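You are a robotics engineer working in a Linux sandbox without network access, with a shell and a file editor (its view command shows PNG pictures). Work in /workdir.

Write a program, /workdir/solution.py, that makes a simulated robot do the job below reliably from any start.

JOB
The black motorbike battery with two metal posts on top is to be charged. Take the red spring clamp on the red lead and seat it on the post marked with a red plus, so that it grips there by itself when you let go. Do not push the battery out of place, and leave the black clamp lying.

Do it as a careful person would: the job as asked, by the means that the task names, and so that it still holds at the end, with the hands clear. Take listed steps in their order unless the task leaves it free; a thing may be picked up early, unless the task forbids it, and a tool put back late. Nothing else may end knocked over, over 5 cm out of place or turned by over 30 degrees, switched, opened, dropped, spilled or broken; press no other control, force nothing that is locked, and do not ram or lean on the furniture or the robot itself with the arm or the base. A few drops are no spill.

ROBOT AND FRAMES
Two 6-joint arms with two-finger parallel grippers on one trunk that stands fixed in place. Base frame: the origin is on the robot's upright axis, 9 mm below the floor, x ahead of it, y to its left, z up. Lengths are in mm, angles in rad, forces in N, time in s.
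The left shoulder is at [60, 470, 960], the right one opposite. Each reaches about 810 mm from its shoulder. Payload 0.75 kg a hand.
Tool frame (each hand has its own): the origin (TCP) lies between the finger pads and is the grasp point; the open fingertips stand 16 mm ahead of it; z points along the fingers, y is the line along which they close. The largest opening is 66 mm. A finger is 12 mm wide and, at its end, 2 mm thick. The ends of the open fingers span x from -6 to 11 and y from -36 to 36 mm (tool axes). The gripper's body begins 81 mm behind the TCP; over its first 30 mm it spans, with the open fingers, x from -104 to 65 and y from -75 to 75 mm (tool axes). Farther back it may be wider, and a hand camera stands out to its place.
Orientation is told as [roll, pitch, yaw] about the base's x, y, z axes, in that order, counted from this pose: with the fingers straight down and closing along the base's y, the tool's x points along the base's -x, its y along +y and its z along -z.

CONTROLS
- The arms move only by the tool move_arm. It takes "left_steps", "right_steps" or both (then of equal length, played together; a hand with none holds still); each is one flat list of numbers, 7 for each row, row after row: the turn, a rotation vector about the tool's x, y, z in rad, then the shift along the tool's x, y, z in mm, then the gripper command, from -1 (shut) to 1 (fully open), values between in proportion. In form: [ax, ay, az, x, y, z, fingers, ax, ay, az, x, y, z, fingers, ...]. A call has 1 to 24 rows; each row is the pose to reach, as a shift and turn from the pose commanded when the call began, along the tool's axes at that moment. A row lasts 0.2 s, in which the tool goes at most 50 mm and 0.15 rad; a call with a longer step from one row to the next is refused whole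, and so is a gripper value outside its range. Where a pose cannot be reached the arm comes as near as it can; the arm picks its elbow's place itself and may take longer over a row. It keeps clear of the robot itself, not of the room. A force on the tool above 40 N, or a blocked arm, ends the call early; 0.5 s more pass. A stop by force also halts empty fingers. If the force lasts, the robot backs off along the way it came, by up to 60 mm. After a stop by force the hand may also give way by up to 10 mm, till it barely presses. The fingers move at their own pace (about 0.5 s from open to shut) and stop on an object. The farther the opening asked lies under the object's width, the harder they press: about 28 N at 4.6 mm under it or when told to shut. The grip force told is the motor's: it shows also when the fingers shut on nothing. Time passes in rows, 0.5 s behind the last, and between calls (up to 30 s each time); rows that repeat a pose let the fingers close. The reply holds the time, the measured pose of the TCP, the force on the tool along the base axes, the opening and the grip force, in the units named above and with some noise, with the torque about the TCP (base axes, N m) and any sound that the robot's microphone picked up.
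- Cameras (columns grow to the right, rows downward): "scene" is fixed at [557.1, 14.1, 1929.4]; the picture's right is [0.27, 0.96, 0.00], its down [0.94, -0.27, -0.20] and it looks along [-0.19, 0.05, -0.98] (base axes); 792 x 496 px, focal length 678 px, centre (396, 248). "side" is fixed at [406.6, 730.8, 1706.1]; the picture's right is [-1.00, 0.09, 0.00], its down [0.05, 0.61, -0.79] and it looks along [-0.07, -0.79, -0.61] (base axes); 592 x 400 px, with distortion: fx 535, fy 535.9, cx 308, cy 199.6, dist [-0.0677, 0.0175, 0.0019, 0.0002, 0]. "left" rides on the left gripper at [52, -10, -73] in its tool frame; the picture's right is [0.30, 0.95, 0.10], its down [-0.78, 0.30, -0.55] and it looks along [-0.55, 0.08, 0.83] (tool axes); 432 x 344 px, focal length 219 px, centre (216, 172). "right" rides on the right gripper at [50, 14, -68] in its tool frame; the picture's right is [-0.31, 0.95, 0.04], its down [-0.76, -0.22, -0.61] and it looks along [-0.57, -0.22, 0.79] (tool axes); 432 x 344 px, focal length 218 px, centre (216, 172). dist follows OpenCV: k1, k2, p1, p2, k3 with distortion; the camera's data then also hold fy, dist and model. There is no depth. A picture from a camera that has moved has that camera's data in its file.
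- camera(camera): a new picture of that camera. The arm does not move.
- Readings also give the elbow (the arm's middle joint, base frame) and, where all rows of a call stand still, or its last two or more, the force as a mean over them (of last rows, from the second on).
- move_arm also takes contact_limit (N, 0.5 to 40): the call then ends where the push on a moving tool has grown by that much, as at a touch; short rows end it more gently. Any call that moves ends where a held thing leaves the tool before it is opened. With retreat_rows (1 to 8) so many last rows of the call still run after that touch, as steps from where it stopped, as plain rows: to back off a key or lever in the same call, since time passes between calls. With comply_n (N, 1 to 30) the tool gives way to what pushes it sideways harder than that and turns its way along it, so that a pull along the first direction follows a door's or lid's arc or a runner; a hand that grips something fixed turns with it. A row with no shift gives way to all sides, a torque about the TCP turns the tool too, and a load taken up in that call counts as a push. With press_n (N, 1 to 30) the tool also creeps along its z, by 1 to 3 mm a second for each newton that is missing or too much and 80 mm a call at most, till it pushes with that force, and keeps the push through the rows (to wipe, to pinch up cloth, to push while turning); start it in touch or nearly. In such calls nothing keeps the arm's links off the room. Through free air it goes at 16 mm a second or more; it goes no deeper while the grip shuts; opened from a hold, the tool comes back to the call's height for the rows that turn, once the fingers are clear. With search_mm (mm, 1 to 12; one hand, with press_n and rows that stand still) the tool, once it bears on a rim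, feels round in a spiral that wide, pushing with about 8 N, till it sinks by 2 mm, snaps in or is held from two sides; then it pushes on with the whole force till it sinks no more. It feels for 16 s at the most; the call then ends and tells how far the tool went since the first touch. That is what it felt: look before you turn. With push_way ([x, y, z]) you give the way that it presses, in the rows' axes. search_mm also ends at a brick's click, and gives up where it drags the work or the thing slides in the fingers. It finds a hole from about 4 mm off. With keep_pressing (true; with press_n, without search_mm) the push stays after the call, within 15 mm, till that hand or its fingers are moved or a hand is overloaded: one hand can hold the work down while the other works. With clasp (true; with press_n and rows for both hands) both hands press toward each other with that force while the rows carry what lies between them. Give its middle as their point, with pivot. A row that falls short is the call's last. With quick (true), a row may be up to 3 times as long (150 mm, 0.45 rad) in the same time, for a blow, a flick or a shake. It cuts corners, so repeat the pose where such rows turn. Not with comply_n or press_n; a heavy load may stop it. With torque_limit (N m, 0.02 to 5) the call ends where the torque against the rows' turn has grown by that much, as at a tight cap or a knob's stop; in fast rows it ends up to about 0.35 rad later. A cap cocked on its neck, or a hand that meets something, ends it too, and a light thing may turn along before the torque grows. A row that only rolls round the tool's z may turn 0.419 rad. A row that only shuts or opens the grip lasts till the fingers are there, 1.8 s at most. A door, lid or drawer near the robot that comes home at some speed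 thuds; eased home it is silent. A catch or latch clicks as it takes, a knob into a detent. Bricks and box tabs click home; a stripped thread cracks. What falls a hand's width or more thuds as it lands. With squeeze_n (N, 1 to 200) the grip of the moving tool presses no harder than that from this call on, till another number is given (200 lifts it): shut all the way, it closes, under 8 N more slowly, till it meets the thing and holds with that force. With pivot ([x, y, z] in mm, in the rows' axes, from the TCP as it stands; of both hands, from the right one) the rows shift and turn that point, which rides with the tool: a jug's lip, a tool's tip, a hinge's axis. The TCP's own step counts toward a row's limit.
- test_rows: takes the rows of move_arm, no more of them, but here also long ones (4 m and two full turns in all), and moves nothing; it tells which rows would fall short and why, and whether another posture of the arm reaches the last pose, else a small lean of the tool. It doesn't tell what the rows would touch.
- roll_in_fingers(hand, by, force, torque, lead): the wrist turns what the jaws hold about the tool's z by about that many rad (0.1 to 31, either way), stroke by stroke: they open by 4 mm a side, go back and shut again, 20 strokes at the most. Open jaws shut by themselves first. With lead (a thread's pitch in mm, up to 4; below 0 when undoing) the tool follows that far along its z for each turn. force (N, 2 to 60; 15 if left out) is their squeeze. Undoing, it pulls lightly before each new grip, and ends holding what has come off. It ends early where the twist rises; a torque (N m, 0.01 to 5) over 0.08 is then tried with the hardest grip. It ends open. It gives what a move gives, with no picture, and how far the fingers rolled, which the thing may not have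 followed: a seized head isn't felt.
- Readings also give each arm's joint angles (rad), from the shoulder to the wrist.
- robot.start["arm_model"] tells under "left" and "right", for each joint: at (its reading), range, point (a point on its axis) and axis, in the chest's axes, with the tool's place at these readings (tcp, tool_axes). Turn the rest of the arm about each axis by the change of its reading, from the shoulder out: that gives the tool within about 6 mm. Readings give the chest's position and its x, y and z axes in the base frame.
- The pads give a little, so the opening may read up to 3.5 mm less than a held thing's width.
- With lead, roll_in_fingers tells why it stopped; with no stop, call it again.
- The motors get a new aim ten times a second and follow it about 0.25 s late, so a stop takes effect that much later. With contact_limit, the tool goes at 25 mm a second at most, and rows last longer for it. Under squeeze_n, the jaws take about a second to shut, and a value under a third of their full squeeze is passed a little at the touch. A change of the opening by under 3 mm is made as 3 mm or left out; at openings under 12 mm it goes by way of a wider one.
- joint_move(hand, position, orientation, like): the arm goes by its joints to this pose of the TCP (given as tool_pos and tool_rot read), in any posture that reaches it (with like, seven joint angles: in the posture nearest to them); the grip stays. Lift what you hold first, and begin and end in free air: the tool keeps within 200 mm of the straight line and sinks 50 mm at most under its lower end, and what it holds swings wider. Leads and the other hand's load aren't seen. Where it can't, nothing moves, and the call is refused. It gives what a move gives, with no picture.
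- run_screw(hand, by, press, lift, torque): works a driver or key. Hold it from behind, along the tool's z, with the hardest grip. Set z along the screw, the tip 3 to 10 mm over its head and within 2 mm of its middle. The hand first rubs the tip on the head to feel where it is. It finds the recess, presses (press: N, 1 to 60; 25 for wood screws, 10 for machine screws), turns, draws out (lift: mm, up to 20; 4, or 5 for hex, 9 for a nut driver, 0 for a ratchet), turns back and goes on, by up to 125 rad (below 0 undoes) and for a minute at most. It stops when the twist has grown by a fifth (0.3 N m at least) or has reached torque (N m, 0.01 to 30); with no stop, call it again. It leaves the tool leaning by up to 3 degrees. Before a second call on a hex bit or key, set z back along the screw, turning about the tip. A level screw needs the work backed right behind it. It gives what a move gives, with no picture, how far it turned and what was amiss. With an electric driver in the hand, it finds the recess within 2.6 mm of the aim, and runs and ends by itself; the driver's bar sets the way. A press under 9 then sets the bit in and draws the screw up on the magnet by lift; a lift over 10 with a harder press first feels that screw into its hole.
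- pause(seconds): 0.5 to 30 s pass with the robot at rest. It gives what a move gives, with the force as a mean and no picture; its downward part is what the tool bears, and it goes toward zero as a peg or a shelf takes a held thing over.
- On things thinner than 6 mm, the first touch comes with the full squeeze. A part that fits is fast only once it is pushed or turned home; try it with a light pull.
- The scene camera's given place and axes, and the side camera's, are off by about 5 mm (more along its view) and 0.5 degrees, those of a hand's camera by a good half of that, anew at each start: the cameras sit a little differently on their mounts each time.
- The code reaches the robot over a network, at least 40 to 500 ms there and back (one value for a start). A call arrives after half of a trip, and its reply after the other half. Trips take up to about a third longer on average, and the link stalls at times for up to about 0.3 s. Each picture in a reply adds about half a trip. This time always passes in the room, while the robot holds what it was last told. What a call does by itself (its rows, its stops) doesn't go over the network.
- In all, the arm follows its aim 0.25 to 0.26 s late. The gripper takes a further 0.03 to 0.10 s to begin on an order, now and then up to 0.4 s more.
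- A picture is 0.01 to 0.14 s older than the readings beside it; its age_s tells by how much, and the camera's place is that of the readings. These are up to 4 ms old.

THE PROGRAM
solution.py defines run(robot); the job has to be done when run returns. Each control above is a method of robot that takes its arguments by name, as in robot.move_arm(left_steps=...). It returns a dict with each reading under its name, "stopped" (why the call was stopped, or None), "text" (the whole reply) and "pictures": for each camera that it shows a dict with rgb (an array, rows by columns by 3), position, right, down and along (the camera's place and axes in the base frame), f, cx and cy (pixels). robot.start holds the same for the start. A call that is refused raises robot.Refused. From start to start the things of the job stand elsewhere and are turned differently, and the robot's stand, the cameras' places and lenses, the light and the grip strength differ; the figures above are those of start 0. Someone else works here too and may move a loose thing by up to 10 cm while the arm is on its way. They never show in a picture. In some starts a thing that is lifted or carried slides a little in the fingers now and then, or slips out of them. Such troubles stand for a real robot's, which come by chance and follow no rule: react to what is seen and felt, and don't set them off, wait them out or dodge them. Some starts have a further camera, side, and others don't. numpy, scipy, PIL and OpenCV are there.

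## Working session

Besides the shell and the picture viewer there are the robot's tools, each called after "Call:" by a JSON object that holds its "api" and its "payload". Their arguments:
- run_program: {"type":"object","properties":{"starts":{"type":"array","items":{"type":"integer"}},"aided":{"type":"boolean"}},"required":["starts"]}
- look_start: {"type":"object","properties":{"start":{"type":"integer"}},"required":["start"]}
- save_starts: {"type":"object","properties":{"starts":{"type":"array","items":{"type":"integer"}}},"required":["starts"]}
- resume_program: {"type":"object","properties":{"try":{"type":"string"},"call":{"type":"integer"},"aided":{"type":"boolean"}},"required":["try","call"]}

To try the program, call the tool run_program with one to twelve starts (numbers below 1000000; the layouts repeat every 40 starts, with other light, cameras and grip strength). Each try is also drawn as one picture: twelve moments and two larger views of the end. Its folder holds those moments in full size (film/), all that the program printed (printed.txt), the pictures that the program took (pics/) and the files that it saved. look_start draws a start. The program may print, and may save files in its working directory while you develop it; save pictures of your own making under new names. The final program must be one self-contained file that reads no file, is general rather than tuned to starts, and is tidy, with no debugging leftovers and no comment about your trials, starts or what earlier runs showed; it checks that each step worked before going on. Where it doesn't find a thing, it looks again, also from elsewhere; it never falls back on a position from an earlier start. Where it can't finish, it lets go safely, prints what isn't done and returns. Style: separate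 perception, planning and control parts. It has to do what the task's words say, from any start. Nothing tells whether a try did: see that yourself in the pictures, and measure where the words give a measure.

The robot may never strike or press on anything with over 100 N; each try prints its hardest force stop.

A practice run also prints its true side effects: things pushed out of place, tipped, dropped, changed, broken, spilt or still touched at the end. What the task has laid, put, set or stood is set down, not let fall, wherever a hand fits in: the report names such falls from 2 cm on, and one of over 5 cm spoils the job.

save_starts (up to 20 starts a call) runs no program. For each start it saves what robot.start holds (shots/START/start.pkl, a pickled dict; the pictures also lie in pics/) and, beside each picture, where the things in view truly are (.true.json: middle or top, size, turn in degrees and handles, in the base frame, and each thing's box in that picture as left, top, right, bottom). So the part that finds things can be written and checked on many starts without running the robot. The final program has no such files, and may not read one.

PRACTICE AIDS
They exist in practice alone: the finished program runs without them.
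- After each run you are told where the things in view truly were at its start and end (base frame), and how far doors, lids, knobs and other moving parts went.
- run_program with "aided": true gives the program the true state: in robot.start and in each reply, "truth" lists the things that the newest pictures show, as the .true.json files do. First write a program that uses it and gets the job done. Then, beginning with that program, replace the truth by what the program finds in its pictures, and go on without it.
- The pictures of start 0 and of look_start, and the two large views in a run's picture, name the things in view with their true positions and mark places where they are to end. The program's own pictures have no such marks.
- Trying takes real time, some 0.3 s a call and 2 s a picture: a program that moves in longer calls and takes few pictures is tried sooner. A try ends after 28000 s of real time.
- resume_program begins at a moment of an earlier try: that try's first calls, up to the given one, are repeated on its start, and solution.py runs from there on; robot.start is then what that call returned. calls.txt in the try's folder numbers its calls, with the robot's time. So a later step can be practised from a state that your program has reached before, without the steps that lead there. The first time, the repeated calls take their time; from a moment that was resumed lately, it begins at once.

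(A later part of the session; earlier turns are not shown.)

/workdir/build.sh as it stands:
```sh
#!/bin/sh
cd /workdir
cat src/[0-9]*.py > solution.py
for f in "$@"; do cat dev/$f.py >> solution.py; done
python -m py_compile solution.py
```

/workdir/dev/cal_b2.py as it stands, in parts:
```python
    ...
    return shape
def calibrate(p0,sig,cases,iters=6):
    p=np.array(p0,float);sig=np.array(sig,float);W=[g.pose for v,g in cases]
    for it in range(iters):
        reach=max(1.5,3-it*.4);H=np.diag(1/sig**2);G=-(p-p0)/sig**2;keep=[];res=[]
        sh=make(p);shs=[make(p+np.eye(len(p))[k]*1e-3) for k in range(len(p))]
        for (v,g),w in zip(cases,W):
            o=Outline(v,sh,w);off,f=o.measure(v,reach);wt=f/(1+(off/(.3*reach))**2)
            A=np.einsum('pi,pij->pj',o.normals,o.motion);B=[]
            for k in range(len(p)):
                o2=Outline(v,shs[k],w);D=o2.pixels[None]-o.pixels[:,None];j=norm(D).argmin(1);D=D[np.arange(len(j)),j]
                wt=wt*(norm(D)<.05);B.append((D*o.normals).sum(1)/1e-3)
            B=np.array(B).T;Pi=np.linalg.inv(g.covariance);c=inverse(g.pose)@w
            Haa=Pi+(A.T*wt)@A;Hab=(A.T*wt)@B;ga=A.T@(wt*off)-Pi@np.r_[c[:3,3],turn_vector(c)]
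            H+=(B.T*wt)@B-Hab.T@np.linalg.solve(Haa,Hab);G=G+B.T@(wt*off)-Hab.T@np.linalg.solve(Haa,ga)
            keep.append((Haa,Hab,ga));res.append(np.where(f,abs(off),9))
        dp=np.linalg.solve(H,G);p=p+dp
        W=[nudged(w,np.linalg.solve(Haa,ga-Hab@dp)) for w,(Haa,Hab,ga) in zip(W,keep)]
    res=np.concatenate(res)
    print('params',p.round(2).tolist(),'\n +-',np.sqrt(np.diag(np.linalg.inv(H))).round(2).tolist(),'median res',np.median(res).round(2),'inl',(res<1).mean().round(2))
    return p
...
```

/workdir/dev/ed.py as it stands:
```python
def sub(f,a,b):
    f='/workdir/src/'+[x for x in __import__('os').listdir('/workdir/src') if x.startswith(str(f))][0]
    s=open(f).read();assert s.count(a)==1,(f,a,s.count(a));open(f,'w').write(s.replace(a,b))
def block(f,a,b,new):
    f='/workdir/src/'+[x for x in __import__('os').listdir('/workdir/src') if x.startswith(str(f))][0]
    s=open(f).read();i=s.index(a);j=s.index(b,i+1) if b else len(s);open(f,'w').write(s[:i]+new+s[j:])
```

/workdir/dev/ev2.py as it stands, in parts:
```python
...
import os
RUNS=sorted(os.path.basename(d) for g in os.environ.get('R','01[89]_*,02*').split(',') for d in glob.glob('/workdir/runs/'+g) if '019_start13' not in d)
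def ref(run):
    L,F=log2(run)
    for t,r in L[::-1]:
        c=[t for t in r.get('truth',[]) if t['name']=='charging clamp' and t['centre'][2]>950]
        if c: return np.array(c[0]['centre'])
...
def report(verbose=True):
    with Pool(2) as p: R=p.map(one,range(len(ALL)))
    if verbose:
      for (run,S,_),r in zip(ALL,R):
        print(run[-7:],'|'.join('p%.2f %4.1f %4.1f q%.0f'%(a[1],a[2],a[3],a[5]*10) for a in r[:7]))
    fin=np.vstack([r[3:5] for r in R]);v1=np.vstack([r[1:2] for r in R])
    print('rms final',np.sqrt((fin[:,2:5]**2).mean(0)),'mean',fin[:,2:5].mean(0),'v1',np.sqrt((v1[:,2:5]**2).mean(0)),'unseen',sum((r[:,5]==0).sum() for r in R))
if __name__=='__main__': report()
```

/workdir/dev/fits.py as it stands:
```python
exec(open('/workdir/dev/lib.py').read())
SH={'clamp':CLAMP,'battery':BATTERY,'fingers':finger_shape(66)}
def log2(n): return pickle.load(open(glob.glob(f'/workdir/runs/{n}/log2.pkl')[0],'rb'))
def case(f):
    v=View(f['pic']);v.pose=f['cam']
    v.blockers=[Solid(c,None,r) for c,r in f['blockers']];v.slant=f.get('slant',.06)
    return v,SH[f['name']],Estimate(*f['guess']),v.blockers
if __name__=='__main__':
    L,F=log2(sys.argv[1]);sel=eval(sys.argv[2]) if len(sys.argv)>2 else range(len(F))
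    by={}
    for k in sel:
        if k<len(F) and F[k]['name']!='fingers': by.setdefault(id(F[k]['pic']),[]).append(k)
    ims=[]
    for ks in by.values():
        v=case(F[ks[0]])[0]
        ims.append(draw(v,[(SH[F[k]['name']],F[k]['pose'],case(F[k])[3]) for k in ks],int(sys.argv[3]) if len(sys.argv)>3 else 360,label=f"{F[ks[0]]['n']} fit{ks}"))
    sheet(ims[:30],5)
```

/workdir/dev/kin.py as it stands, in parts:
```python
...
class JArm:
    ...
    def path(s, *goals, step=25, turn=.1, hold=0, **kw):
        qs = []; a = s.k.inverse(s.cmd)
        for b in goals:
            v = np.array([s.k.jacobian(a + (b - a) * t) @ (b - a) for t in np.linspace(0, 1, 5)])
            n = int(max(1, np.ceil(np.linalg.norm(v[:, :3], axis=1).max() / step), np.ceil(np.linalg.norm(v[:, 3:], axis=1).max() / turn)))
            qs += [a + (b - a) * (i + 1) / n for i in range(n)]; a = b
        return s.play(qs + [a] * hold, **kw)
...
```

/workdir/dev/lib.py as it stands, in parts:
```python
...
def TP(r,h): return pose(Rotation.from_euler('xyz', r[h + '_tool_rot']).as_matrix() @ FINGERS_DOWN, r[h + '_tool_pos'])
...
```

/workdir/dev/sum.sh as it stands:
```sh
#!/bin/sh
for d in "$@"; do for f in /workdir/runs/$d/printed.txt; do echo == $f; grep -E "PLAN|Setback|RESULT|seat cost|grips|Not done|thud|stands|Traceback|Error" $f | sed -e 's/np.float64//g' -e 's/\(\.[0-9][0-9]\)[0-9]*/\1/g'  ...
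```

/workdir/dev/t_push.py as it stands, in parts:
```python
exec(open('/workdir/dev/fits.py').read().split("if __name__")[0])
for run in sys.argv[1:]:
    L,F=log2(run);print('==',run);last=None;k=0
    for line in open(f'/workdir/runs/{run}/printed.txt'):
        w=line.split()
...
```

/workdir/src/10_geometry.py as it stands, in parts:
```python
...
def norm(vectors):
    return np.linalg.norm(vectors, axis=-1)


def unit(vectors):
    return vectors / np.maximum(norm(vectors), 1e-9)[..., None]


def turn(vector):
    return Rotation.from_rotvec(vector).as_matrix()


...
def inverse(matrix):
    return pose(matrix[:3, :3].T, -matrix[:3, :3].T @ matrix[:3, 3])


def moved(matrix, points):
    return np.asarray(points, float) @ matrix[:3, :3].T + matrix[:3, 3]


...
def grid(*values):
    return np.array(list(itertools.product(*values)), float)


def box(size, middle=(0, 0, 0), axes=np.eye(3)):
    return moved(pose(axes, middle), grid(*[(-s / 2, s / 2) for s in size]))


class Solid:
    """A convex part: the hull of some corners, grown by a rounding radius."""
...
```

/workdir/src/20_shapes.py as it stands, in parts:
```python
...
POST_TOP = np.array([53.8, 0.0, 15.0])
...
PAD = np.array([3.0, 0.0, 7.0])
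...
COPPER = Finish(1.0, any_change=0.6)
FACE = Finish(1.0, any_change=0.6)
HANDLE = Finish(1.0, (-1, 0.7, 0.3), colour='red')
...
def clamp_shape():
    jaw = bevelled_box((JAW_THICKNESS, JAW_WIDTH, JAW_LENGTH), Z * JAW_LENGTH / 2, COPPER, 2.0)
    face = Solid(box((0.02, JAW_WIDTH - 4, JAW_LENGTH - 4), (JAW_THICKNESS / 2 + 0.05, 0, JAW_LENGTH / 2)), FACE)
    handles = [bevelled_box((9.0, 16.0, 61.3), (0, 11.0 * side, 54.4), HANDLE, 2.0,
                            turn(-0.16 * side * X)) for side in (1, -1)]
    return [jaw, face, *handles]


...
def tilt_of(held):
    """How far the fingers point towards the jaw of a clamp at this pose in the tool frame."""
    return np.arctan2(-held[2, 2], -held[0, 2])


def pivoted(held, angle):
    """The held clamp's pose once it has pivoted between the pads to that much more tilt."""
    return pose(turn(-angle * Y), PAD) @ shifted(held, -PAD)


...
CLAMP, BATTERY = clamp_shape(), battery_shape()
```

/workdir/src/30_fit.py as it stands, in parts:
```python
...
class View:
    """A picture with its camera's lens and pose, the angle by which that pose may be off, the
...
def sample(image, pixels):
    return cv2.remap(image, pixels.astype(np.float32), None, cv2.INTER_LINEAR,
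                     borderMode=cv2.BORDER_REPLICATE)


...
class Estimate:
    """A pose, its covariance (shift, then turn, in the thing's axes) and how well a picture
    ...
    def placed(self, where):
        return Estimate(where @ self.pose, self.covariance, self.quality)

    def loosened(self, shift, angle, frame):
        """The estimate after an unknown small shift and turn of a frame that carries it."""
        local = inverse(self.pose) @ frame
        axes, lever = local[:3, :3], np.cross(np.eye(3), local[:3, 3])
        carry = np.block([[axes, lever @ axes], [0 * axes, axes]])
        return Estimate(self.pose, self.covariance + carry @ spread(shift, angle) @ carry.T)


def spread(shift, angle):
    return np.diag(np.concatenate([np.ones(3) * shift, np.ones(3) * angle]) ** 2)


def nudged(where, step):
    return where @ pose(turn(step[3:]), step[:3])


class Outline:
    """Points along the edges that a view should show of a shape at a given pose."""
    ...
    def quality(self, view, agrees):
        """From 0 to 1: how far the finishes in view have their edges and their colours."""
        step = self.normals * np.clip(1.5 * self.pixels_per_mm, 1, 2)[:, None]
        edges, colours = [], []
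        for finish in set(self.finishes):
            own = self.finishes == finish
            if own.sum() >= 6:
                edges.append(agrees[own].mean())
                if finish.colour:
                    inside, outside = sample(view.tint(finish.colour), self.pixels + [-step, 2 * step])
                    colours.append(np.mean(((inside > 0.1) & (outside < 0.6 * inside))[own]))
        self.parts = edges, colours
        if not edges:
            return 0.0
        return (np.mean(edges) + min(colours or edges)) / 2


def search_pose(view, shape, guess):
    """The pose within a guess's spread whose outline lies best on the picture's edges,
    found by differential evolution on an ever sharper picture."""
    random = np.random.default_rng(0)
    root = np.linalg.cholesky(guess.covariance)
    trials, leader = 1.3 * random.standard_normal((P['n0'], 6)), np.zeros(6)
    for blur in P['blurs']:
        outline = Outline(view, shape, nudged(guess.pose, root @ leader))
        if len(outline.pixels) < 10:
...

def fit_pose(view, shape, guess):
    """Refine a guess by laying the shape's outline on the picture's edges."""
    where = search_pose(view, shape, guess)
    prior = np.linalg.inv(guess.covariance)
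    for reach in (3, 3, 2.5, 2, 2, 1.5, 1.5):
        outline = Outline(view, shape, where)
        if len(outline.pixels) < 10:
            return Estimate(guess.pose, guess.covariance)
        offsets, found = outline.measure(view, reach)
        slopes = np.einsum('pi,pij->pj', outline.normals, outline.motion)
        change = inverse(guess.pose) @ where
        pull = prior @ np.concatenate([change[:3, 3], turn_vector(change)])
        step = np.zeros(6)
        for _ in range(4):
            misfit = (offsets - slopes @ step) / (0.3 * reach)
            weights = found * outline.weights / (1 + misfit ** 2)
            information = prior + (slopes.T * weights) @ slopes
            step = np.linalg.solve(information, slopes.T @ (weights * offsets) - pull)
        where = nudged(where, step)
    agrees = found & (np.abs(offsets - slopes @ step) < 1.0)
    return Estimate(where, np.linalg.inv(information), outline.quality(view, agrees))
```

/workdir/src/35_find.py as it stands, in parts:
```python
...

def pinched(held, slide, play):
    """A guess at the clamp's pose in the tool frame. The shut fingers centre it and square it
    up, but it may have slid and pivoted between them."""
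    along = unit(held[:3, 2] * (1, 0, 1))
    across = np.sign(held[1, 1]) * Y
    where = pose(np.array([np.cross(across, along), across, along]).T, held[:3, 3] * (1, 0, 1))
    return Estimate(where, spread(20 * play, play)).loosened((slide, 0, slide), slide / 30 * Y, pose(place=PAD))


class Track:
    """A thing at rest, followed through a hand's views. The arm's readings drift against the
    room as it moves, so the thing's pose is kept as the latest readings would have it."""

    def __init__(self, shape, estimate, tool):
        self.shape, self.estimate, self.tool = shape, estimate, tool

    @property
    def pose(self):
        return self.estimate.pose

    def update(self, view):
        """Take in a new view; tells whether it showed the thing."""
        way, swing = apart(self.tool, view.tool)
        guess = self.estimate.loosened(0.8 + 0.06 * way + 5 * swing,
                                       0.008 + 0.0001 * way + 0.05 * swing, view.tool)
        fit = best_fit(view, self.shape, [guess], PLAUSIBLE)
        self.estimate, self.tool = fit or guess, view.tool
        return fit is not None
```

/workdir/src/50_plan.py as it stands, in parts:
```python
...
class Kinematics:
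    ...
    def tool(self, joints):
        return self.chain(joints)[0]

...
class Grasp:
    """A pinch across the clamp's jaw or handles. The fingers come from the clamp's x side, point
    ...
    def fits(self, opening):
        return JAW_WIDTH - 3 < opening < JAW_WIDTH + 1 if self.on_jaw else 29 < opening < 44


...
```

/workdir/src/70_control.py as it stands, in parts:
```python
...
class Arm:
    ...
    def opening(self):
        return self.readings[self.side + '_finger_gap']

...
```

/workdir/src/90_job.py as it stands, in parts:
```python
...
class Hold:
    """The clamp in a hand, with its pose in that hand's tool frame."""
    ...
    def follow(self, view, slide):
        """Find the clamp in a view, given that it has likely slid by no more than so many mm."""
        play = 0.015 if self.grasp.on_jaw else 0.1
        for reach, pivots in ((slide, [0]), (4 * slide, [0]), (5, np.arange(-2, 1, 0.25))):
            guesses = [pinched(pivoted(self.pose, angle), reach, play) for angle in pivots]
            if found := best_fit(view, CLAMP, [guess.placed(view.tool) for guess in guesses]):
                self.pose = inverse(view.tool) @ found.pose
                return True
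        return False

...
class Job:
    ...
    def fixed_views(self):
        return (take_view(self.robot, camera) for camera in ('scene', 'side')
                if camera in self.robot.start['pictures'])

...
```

View /tmp/a.png

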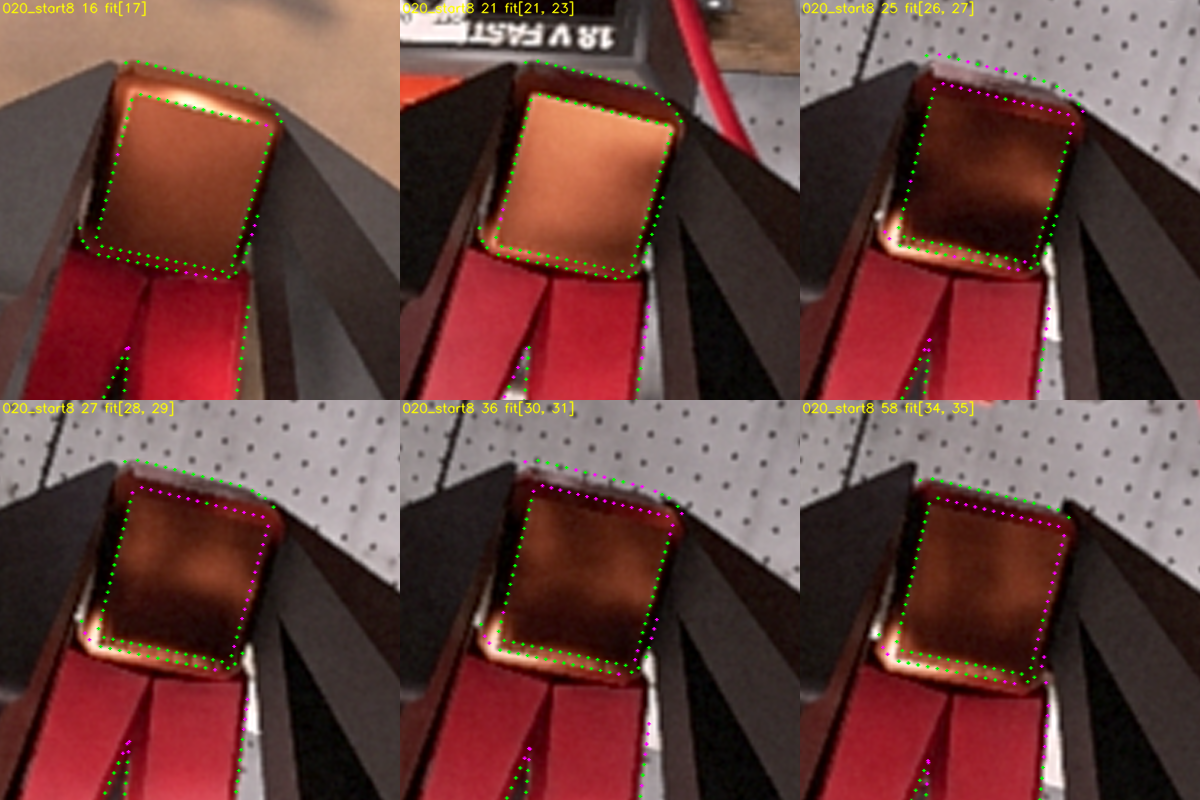

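```bash
cd /workdir && cat > dev/ev3.py <<'E'
exec(open('/workdir/dev/fits.py').read().split("if __name__")[0])
import os
from multiprocessing import Pool
cv2.setNumThreads(1)
RUNS=sorted(os.path.basename(d) for g in os.environ.get('R','01[89]_*,02*').split(',') for d in glob.glob('/workdir/runs/'+g) if '019_start13' not in d)
def holds(run):
    """each jaw hold: list of views"""
    L,F=log2(run);st=L[0][1];out=[];cur={};gap={'left':66,'right':66};ref=None
    for n,(t,r) in enumerate(L):
        for h in gap:
            gap[h]=r.get(h+'_finger_gap',gap[h])
            if not 19<gap[h]<23 and cur.get(h): out.append(cur.pop(h))
        if t!='cam': continue
        T=r.get('truth',[]);b=[t for t in T if t['name'][:5]=='motor'];c=[t for t in T if t['name']=='charging clamp' and t['centre'][2]>950]
        rel=turn(-Z*np.radians(b[0]['yaw']))@np.subtract(c[0]['centre'],b[0]['centre']) if b and c else None
        if rel is not None: ref=rel if b[0]['tilt'] else np.array([54,0,111.3])
        cam,pic=list(r['pictures'].items())[0]
        fb=[f for f in F if f['n']==n and f['name']=='battery'];fc=[f for f in F if f['n']==n and f['name']=='clamp']
        if cam in gap and 19<gap[cam]<23 and fc:
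            gm=inverse(TP(st,cam))@View(st['pictures'][cam]).pose
            cur.setdefault(cam,[]).append(dict(n=n,tool=View(pic).pose@inverse(gm),C=fc[0],fb=fb,rel=rel,ax=rel is not None and turn(Z*np.radians(c[0]['yaw']+270-b[0]['yaw'])).T))
    return [(run,S,ref) for S in out if sum(bool(r['fb']) for r in S)>=4]
ALL=[x for run in RUNS for x in holds(run)]
def one(k):
    run,S,ref=ALL[k];rows=[];tr=None
    hold=Hold(None,Grasp(True,0),inverse(S[0]['tool'])@S[0]['C']['guess'][0])
    for r in S[:11]:
        v=case(r['C'])[0];v.tool=r['tool']
        ok=hold.follow(v,1.5 if len(r['fb'])==1 else 2.5);v.blockers+=placed(CLAMP,v.tool@hold.pose)
        e=[np.nan]*3
        if r['fb']:
            if len(r['fb'])>1 or tr is None: tr=Track(BATTERY,fit_pose(v,BATTERY,Estimate(*max(r['fb'],key=lambda f:f['support'])['guess'])),v.tool)
            else: tr.update(v)
            if r['rel'] is not None: e=r['ax']@(moved(inverse(tr.pose)@v.tool@hold.pose,Z*42.3)-POST_TOP-Z*42.3-(r['rel']-ref))
        rows.append((r['n'],*moved(inverse(hold.pose),PAD)[[0,2]],tilt_of(hold.pose),*e,ok,len(r['fb'])))
    return np.array(rows,float)
def report(verbose=True):
    with Pool(2) as p: R=p.map(one,range(len(ALL)))
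    if verbose:
      for (run,S,_),r in zip(ALL,R): print(run[1:3]+run[9:],'pad x',' '.join('%4.1f'%a[1] for a in r),'| err',' '.join('%4.1f'%a[4] for a in r if a[8]))
    fin=np.vstack([r[r[:,8]==1][2:] for r in R])
    print('rms final',np.sqrt(np.nanmean(fin[:,4:7]**2,0)),'mean',np.nanmean(fin[:,4:7],0),'unseen',sum((r[:,7]==0).sum() for r in R),'wobble %.2f'%np.sqrt(np.mean([r[2:6,1].var() for r in R])))
if __name__=='__main__': report()
E
export OMP_NUM_THREADS=1 OPENBLAS_NUM_THREADS=1; python dev/ev3.py
```

```text
180 pad x  1.2  2.0  2.4  1.9  2.1  2.2  2.3 | err -2.7 -2.9 -3.2 -2.1
1818 pad x  0.8  1.7  1.9  2.2  0.9  2.1 | err -0.4  0.2  1.0 -0.9
182 pad x  0.2  0.3  0.1  0.2  0.2  0.2 -0.2  0.1  0.5 | err -0.2 -0.9 -0.5 -0.2  0.7 -0.5
191 pad x  1.0  1.7  0.7  1.8  1.2  1.1  0.3  0.4 -0.6 -3.0 -1.9 | err -0.3 -0.6 -2.1 -2.0 -1.4 -0.6 -0.6 -1.0
191 pad x  1.4  1.4  2.8  3.1  2.6  1.9  1.7  1.5  2.0  1.8  1.0 | err -0.6 -1.5 -1.6 -1.7 -1.7 -0.8 -1.9 -1.4 -1.7
191 pad x  1.4  1.6  0.9  1.4  1.6  1.6  0.1 | err  1.0  1.0  0.6 -0.4
1910 pad x  1.3  1.7  1.8  2.1  2.0  2.0 | err -1.6 -0.8  0.7  0.7
1911 pad x  3.6  3.6  3.4  3.2  3.4  3.2 -1.5 | err  0.3  0.6  0.3  2.3
1917 pad x  3.6  3.7  3.5  3.5  3.5  3.6  3.2 | err -0.3 -0.2 -0.0 -0.2
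1919 pad x  4.8  4.6  4.7  5.0  5.0  4.9  4.9  5.1  5.3  5.4  5.9 | err -4.3 -3.7 -3.0 -3.0 -1.7 -1.9 -2.2 -2.2
196 pad x  5.7  5.5  5.3  5.6  5.6  6.2  5.9 | err  0.7  0.3 -0.0  0.1
201 pad x  0.7  0.9  0.3  0.3  1.7  1.1 | err  0.4  0.6 -0.7 -1.4
2013 pad x  0.0  0.3  0.1  0.3  0.5  0.3 -0.1 -0.5 -0.8 -0.9 -1.3 | err  3.9  4.4  4.4  3.4  4.4  4.2  3.7  4.3  3.9
2017 pad x  5.0  5.3  5.6  5.6  5.4  5.6  5.1 | err -0.4 -0.3 -0.4 -0.6 -0.9
204 pad x  3.1  3.6  3.1  3.2  3.3  3.5 | err -0.0  0.3 -0.7 -1.3
206 pad x 11.9 11.9 12.5 12.2 12.2 12.7 | err  0.3 -0.0  1.3  0.7
208 pad x  3.1  3.0  3.0  4.6  3.5  5.7  3.4  4.4  5.9  3.1 | err -0.0 -0.9 -0.3 -2.2 -0.0 -1.0 -2.1 -0.7
rms final [2.05 2.33 1.15] mean [-0.34 -0.71 -0.54] unseen 0 wobble 0.38
```

```bash
cd /workdir && cat > dev/cal_c2.py <<'E'
exec(open('/workdir/dev/ev3.py').read().split("if __name__=='__main__': report")[0])
ALL=[a for a in ALL if '13' not in a[0][-2:]]
def rounded(size,middle,finish,r,axes=np.eye(3)):
    s=np.subtract(size,2*r);d=np.array([v for v in grid(*[(0,1)]*3) if 0<v.sum()<3]);return Solid(np.vstack([box(s+2*r*u,middle,axes) for u in unit(d)]),finish)
def make(p,x=None):
    T,Ln,bv,fi,ht,hw,hl,hy,hz,ha,hb=p
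    jaw=(rounded if MODE&1 else bevelled_box)((T,22,Ln),Z*Ln/2,COPPER,bv)
    face=Solid(box((.02,22-2*fi,Ln-2*fi),(T/2+.05,0,Ln/2)),FACE)
    return [jaw,face]+[(rounded if MODE&2 else bevelled_box)((ht,hw,hl),(0,hy*s,hz),HANDLE,hb,turn(-ha/100*s*X)) for s in(1,-1)]
src=open('/workdir/dev/cal_b2.py').read();exec(src[src.index('def calibrate'):src.index("if __name__=='__main__':\n    report")])
if __name__=='__main__':
  report(False)
  cases=[]
  for run in RUNS:
    L,F=log2(run);fs=[f for f in F if f['name']=='clamp' and f['support'][0]>.8 and norm((f['cam']-f['pose'])[:3,3])<125]
    fs=[fs[i] for i in np.unique(np.linspace(0,len(fs)-1,5).astype(int))]
    cases+=[(case(f)[0],Estimate(f['pose'],spread(3,.04))) for f in fs]
  print(len(cases))
  for MODE in map(int,sys.argv[1:]):
    p=calibrate([18,24,2,2,9,16,61.3,11,54.4,16,2],[.3,.3,.4,.3,.5,.3,.5,.3,.5,.5,.5],cases,5)
    CLAMP[:]=make(p);report(False)
E
export OMP_NUM_THREADS=1 OPENBLAS_NUM_THREADS=1; time python dev/cal_c2.py 0 1 3
```

```text
rms final [1.51 0.83 1.01] mean [-1.05  0.13 -0.34] unseen 0 wobble 0.39
75
params [18.09, 23.88, 2.08, 1.98, 8.27, 16.03, 61.74, 10.97, 54.44, 15.94, 2.1] 
 +- [0.13, 0.03, 0.03, 0.02, 0.23, 0.04, 0.23, 0.02, 0.12, 0.06, 0.07] median res 0.22 inl 0.9
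rms final [1.29 0.85 1.08] mean [-0.79  0.12 -0.49] unseen 0 wobble 0.36
params [18.28, 23.89, 2.55, 2.03, 8.2, 15.96, 61.48, 10.91, 54.23, 15.94, 2.1] 
 +- [0.13, 0.03, 0.05, 0.02, 0.24, 0.04, 0.23, 0.03, 0.13, 0.06, 0.07] median res 0.24 inl 0.89
rms final [1.27 0.85 1.3 ] mean [-0.59  0.13 -0.56] unseen 0 wobble 0.35
params [18.28, 23.91, 2.53, 2.02, 8.23, 16.04, 60.74, 10.91, 54.15, 15.92, 2.32] 
 +- [0.13, 0.03, 0.05, 0.02, 0.24, 0.04, 0.22, 0.03, 0.13, 0.06, 0.07] median res 0.24 inl 0.89
rms final [1.29 0.83 1.26] mean [-0.69  0.12 -0.55] unseen 0 wobble 0.33
real	1m19.127s
user	1m50.252s
sys	0m2.903s
```

```bash
cd /workdir && python - <<'E'
exec(open('dev/ed.py').read())
sub(20,"(9.0, 16.0, 61.3)","(8.0, 16.0, 61.8)")
block(35,'def pinched','class Track','''def pinched(tool, held, slide, play):
    """A guess at a held clamp's pose. The shut fingers centre it and square it up but for some
    play, while it may have pivoted between them and slid, most of all up or down."""
    along = unit(held[:3, 2] * (1, 0, 1))
    across = np.sign(held[1, 1]) * Y
    where = pose(np.array([np.cross(across, along), across, along]).T, held[:3, 3] * (1, 0, 1))
    upright = pose(turn(Y * np.arctan2(tool[2, 0], tool[2, 2])), PAD)
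    guess = Estimate(where, spread((0.01, 20 * play, 0.01), play))
    return guess.loosened((slide * Q[0], 0, slide), slide / 30 * Y, upright).placed(tool)


Q = [0.1]


''')
sub(90,"pinched(pivoted(self.pose, angle), reach, play)","pinched(view.tool, pivoted(self.pose, angle), reach, play)")
sub(90,"[guess.placed(view.tool) for guess in guesses]","guesses")
E
cat > /tmp/t.py <<'E'
exec(open('/workdir/dev/ev3.py').read().split("if __name__=='__main__': report")[0])
ALL=[a for a in ALL if '13' not in a[0][-2:]]
for q in (1,.3,.15,.07):
    Q[0]=q;print(q,end=' ');report(q==.15)
E
export OMP_NUM_THREADS=1 OPENBLAS_NUM_THREADS=1; python /tmp/t.py
```

```text
1 rms final [1.41 0.87 1.08] mean [-0.94  0.11 -0.36] unseen 0 wobble 0.36
0.3 rms final [1.33 0.85 1.12] mean [-0.61  0.15 -0.62] unseen 0 wobble 0.12
0.15 180 pad x  1.2  1.6  1.8  1.8  1.8  1.8  1.9 | err -2.1 -2.7 -2.9 -1.8
1818 pad x  0.9  2.2  2.3  2.2  2.1  2.1 | err -0.2  0.3  0.9 -0.2
182 pad x  0.1  0.3  0.2  0.2  0.3  0.3  0.2  0.3  0.3 | err -0.2 -0.8 -0.4 -0.1  0.6 -0.3
191 pad x  0.8  1.4  1.2  1.7  1.6  1.5  1.3  1.2  1.0  1.1  1.1 | err -0.6 -0.4 -2.2 -2.2 -2.0 -1.0 -1.5 -3.4
191 pad x  1.2  1.3  1.5  1.5  1.5  1.5  1.4  1.7  1.8  1.7  0.8 | err  0.7  0.0 -0.7 -1.3 -1.4 -0.9 -1.7 -1.2 -1.1
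191 pad x  1.4  1.5  1.4  1.4  1.4  1.4  1.2 | err  0.8  1.2  0.9  0.5
1910 pad x  1.3  1.8  1.8  1.9  1.9  1.9 | err -1.6 -0.9  0.5  0.3
1911 pad x  3.4  3.6  3.5  3.4  3.4  3.3  3.4 | err  0.4  0.5  0.4  1.8
1917 pad x  3.6  3.7  3.6  3.6  3.6  3.6  3.4 | err -0.3 -0.2  0.0 -0.1
1919 pad x  4.8  4.6  4.6  4.7  4.7  4.8  4.8  4.7  4.9  5.0  5.2 | err -4.1 -3.4 -2.7 -2.7 -1.5 -0.7 -1.1 -1.8
196 pad x  5.7  5.4  5.3  5.4  5.4  5.4  5.5 | err  0.7  0.6  0.2  0.7
201 pad x  0.6  0.9  0.8  0.7  1.4  1.3 | err  0.0  0.3 -0.3 -1.4
2017 pad x  4.9  5.3  5.5  5.5  5.5  5.5  5.6 | err -0.3 -0.1 -0.3 -0.4 -0.6
204 pad x  3.0  3.4  3.2  3.2  3.2  3.3 | err -0.0  0.4 -0.6 -1.0
206 pad x 11.8 11.7 11.7 11.8 11.8 11.8 | err  0.8  0.4  0.8  0.5
208 pad x  3.0  3.0  2.9  3.2  3.1  3.0  2.9  2.8  2.7  2.7 | err  0.1  0.4  0.1 -0.1  0.5  0.3  0.2  0.3
rms final [1.36 0.86 1.06] mean [-0.77  0.16 -0.49] unseen 0 wobble 0.09
0.07 rms final [1.35 0.85 1.07] mean [-0.79  0.16 -0.5 ] unseen 0 wobble 0.09
```

```bash
cd /workdir && python - <<'E'
exec(open('dev/ed.py').read())
sub(35,"slide * Q[0]","slide / 5")
sub(35,"Q = [0.1]\n\n\n","")
block(30,'def search_pose','def fit_pose','''def search_pose(view, shape, guess, count=200):
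    """The pose within a guess's spread whose outline lies best on the picture's edges,
    found by differential evolution on an ever sharper picture."""
    random = np.random.default_rng(0)
    root = np.linalg.cholesky(guess.covariance)
    steps, leader = 1.3 * random.standard_normal((10 * count, 6)), np.zeros(6)
    for blur in (3, 2.2, 1.6, 1.2, 0.9):
        outline = Outline(view, shape, nudged(guess.pose, root @ leader))
        if len(outline.pixels) < 10:
            break
        soft, out = cv2.GaussianBlur(view.rgb, (0, 0), blur), blur * outline.normals

        def score(steps):
            pixels = outline.pixels + np.tensordot(steps - leader, outline.motion @ root, (1, 2))
            contrast = outline.contrast(sample(soft, pixels + out) - sample(soft, pixels - out))
            return contrast / (contrast + 30) @ outline.weights - 0.3 * np.sum(steps**2, axis=1)

        scores = score(steps)
        order = np.argsort(-scores)[:count]
        steps, scores = steps[order], scores[order]
        for _ in range(10):
            one, other = steps[random.integers(count, size=(2, count))]
            good = steps[random.choice(np.argsort(-scores)[:count // 6], count)]
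            young = steps + random.uniform(0.4, 0.9, (count, 1)) * (good - steps + one - other)
            young_scores = score(young)
            better = young_scores > scores
            steps[better], scores[better] = young[better], young_scores[better]
        leader = steps[scores.argmax()].copy()
    return nudged(guess.pose, root @ leader)


''')
sub(30,"        self.parts = edges, colours\n","")
E
./build.sh tail; cat > dev/sum.py <<'E'
exec(open('/workdir/dev/fits.py').read().split("if __name__")[0])
import re,os
for d in sorted(sum([glob.glob('/workdir/runs/'+g) for g in sys.argv[1:]],[])):
    out=[]
    for l in open(d+'/printed.txt'):
        l=l.replace('np.float64','')
        if l.startswith('PLAN'): w=re.findall(r'-?\d+\.\d+(?:e-\d+)?',l);out.append('%s%s c%.1f t%.2f l%.1f'%(l[5].upper(),'' if 'True' in l else ' HANDLES',*map(float,w[:3])))
        elif l.startswith('RESULT'): w=re.findall(r'-?\d+\.\d*',l);out.append(('SNAP' if 'snap' in l else 'x')+'%.0f'%float(w[3]))
        elif l.startswith('Setback'): out.append('<slip>' if 'left the tool' in l else '<'+l[9:90].strip()+'>')
        elif re.match('stands|Not done|Traceback|The red',l): out.append(l.strip()[:12])
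    print(os.path.basename(d),' | '.join(out))
E
```

```text
(no output)
```

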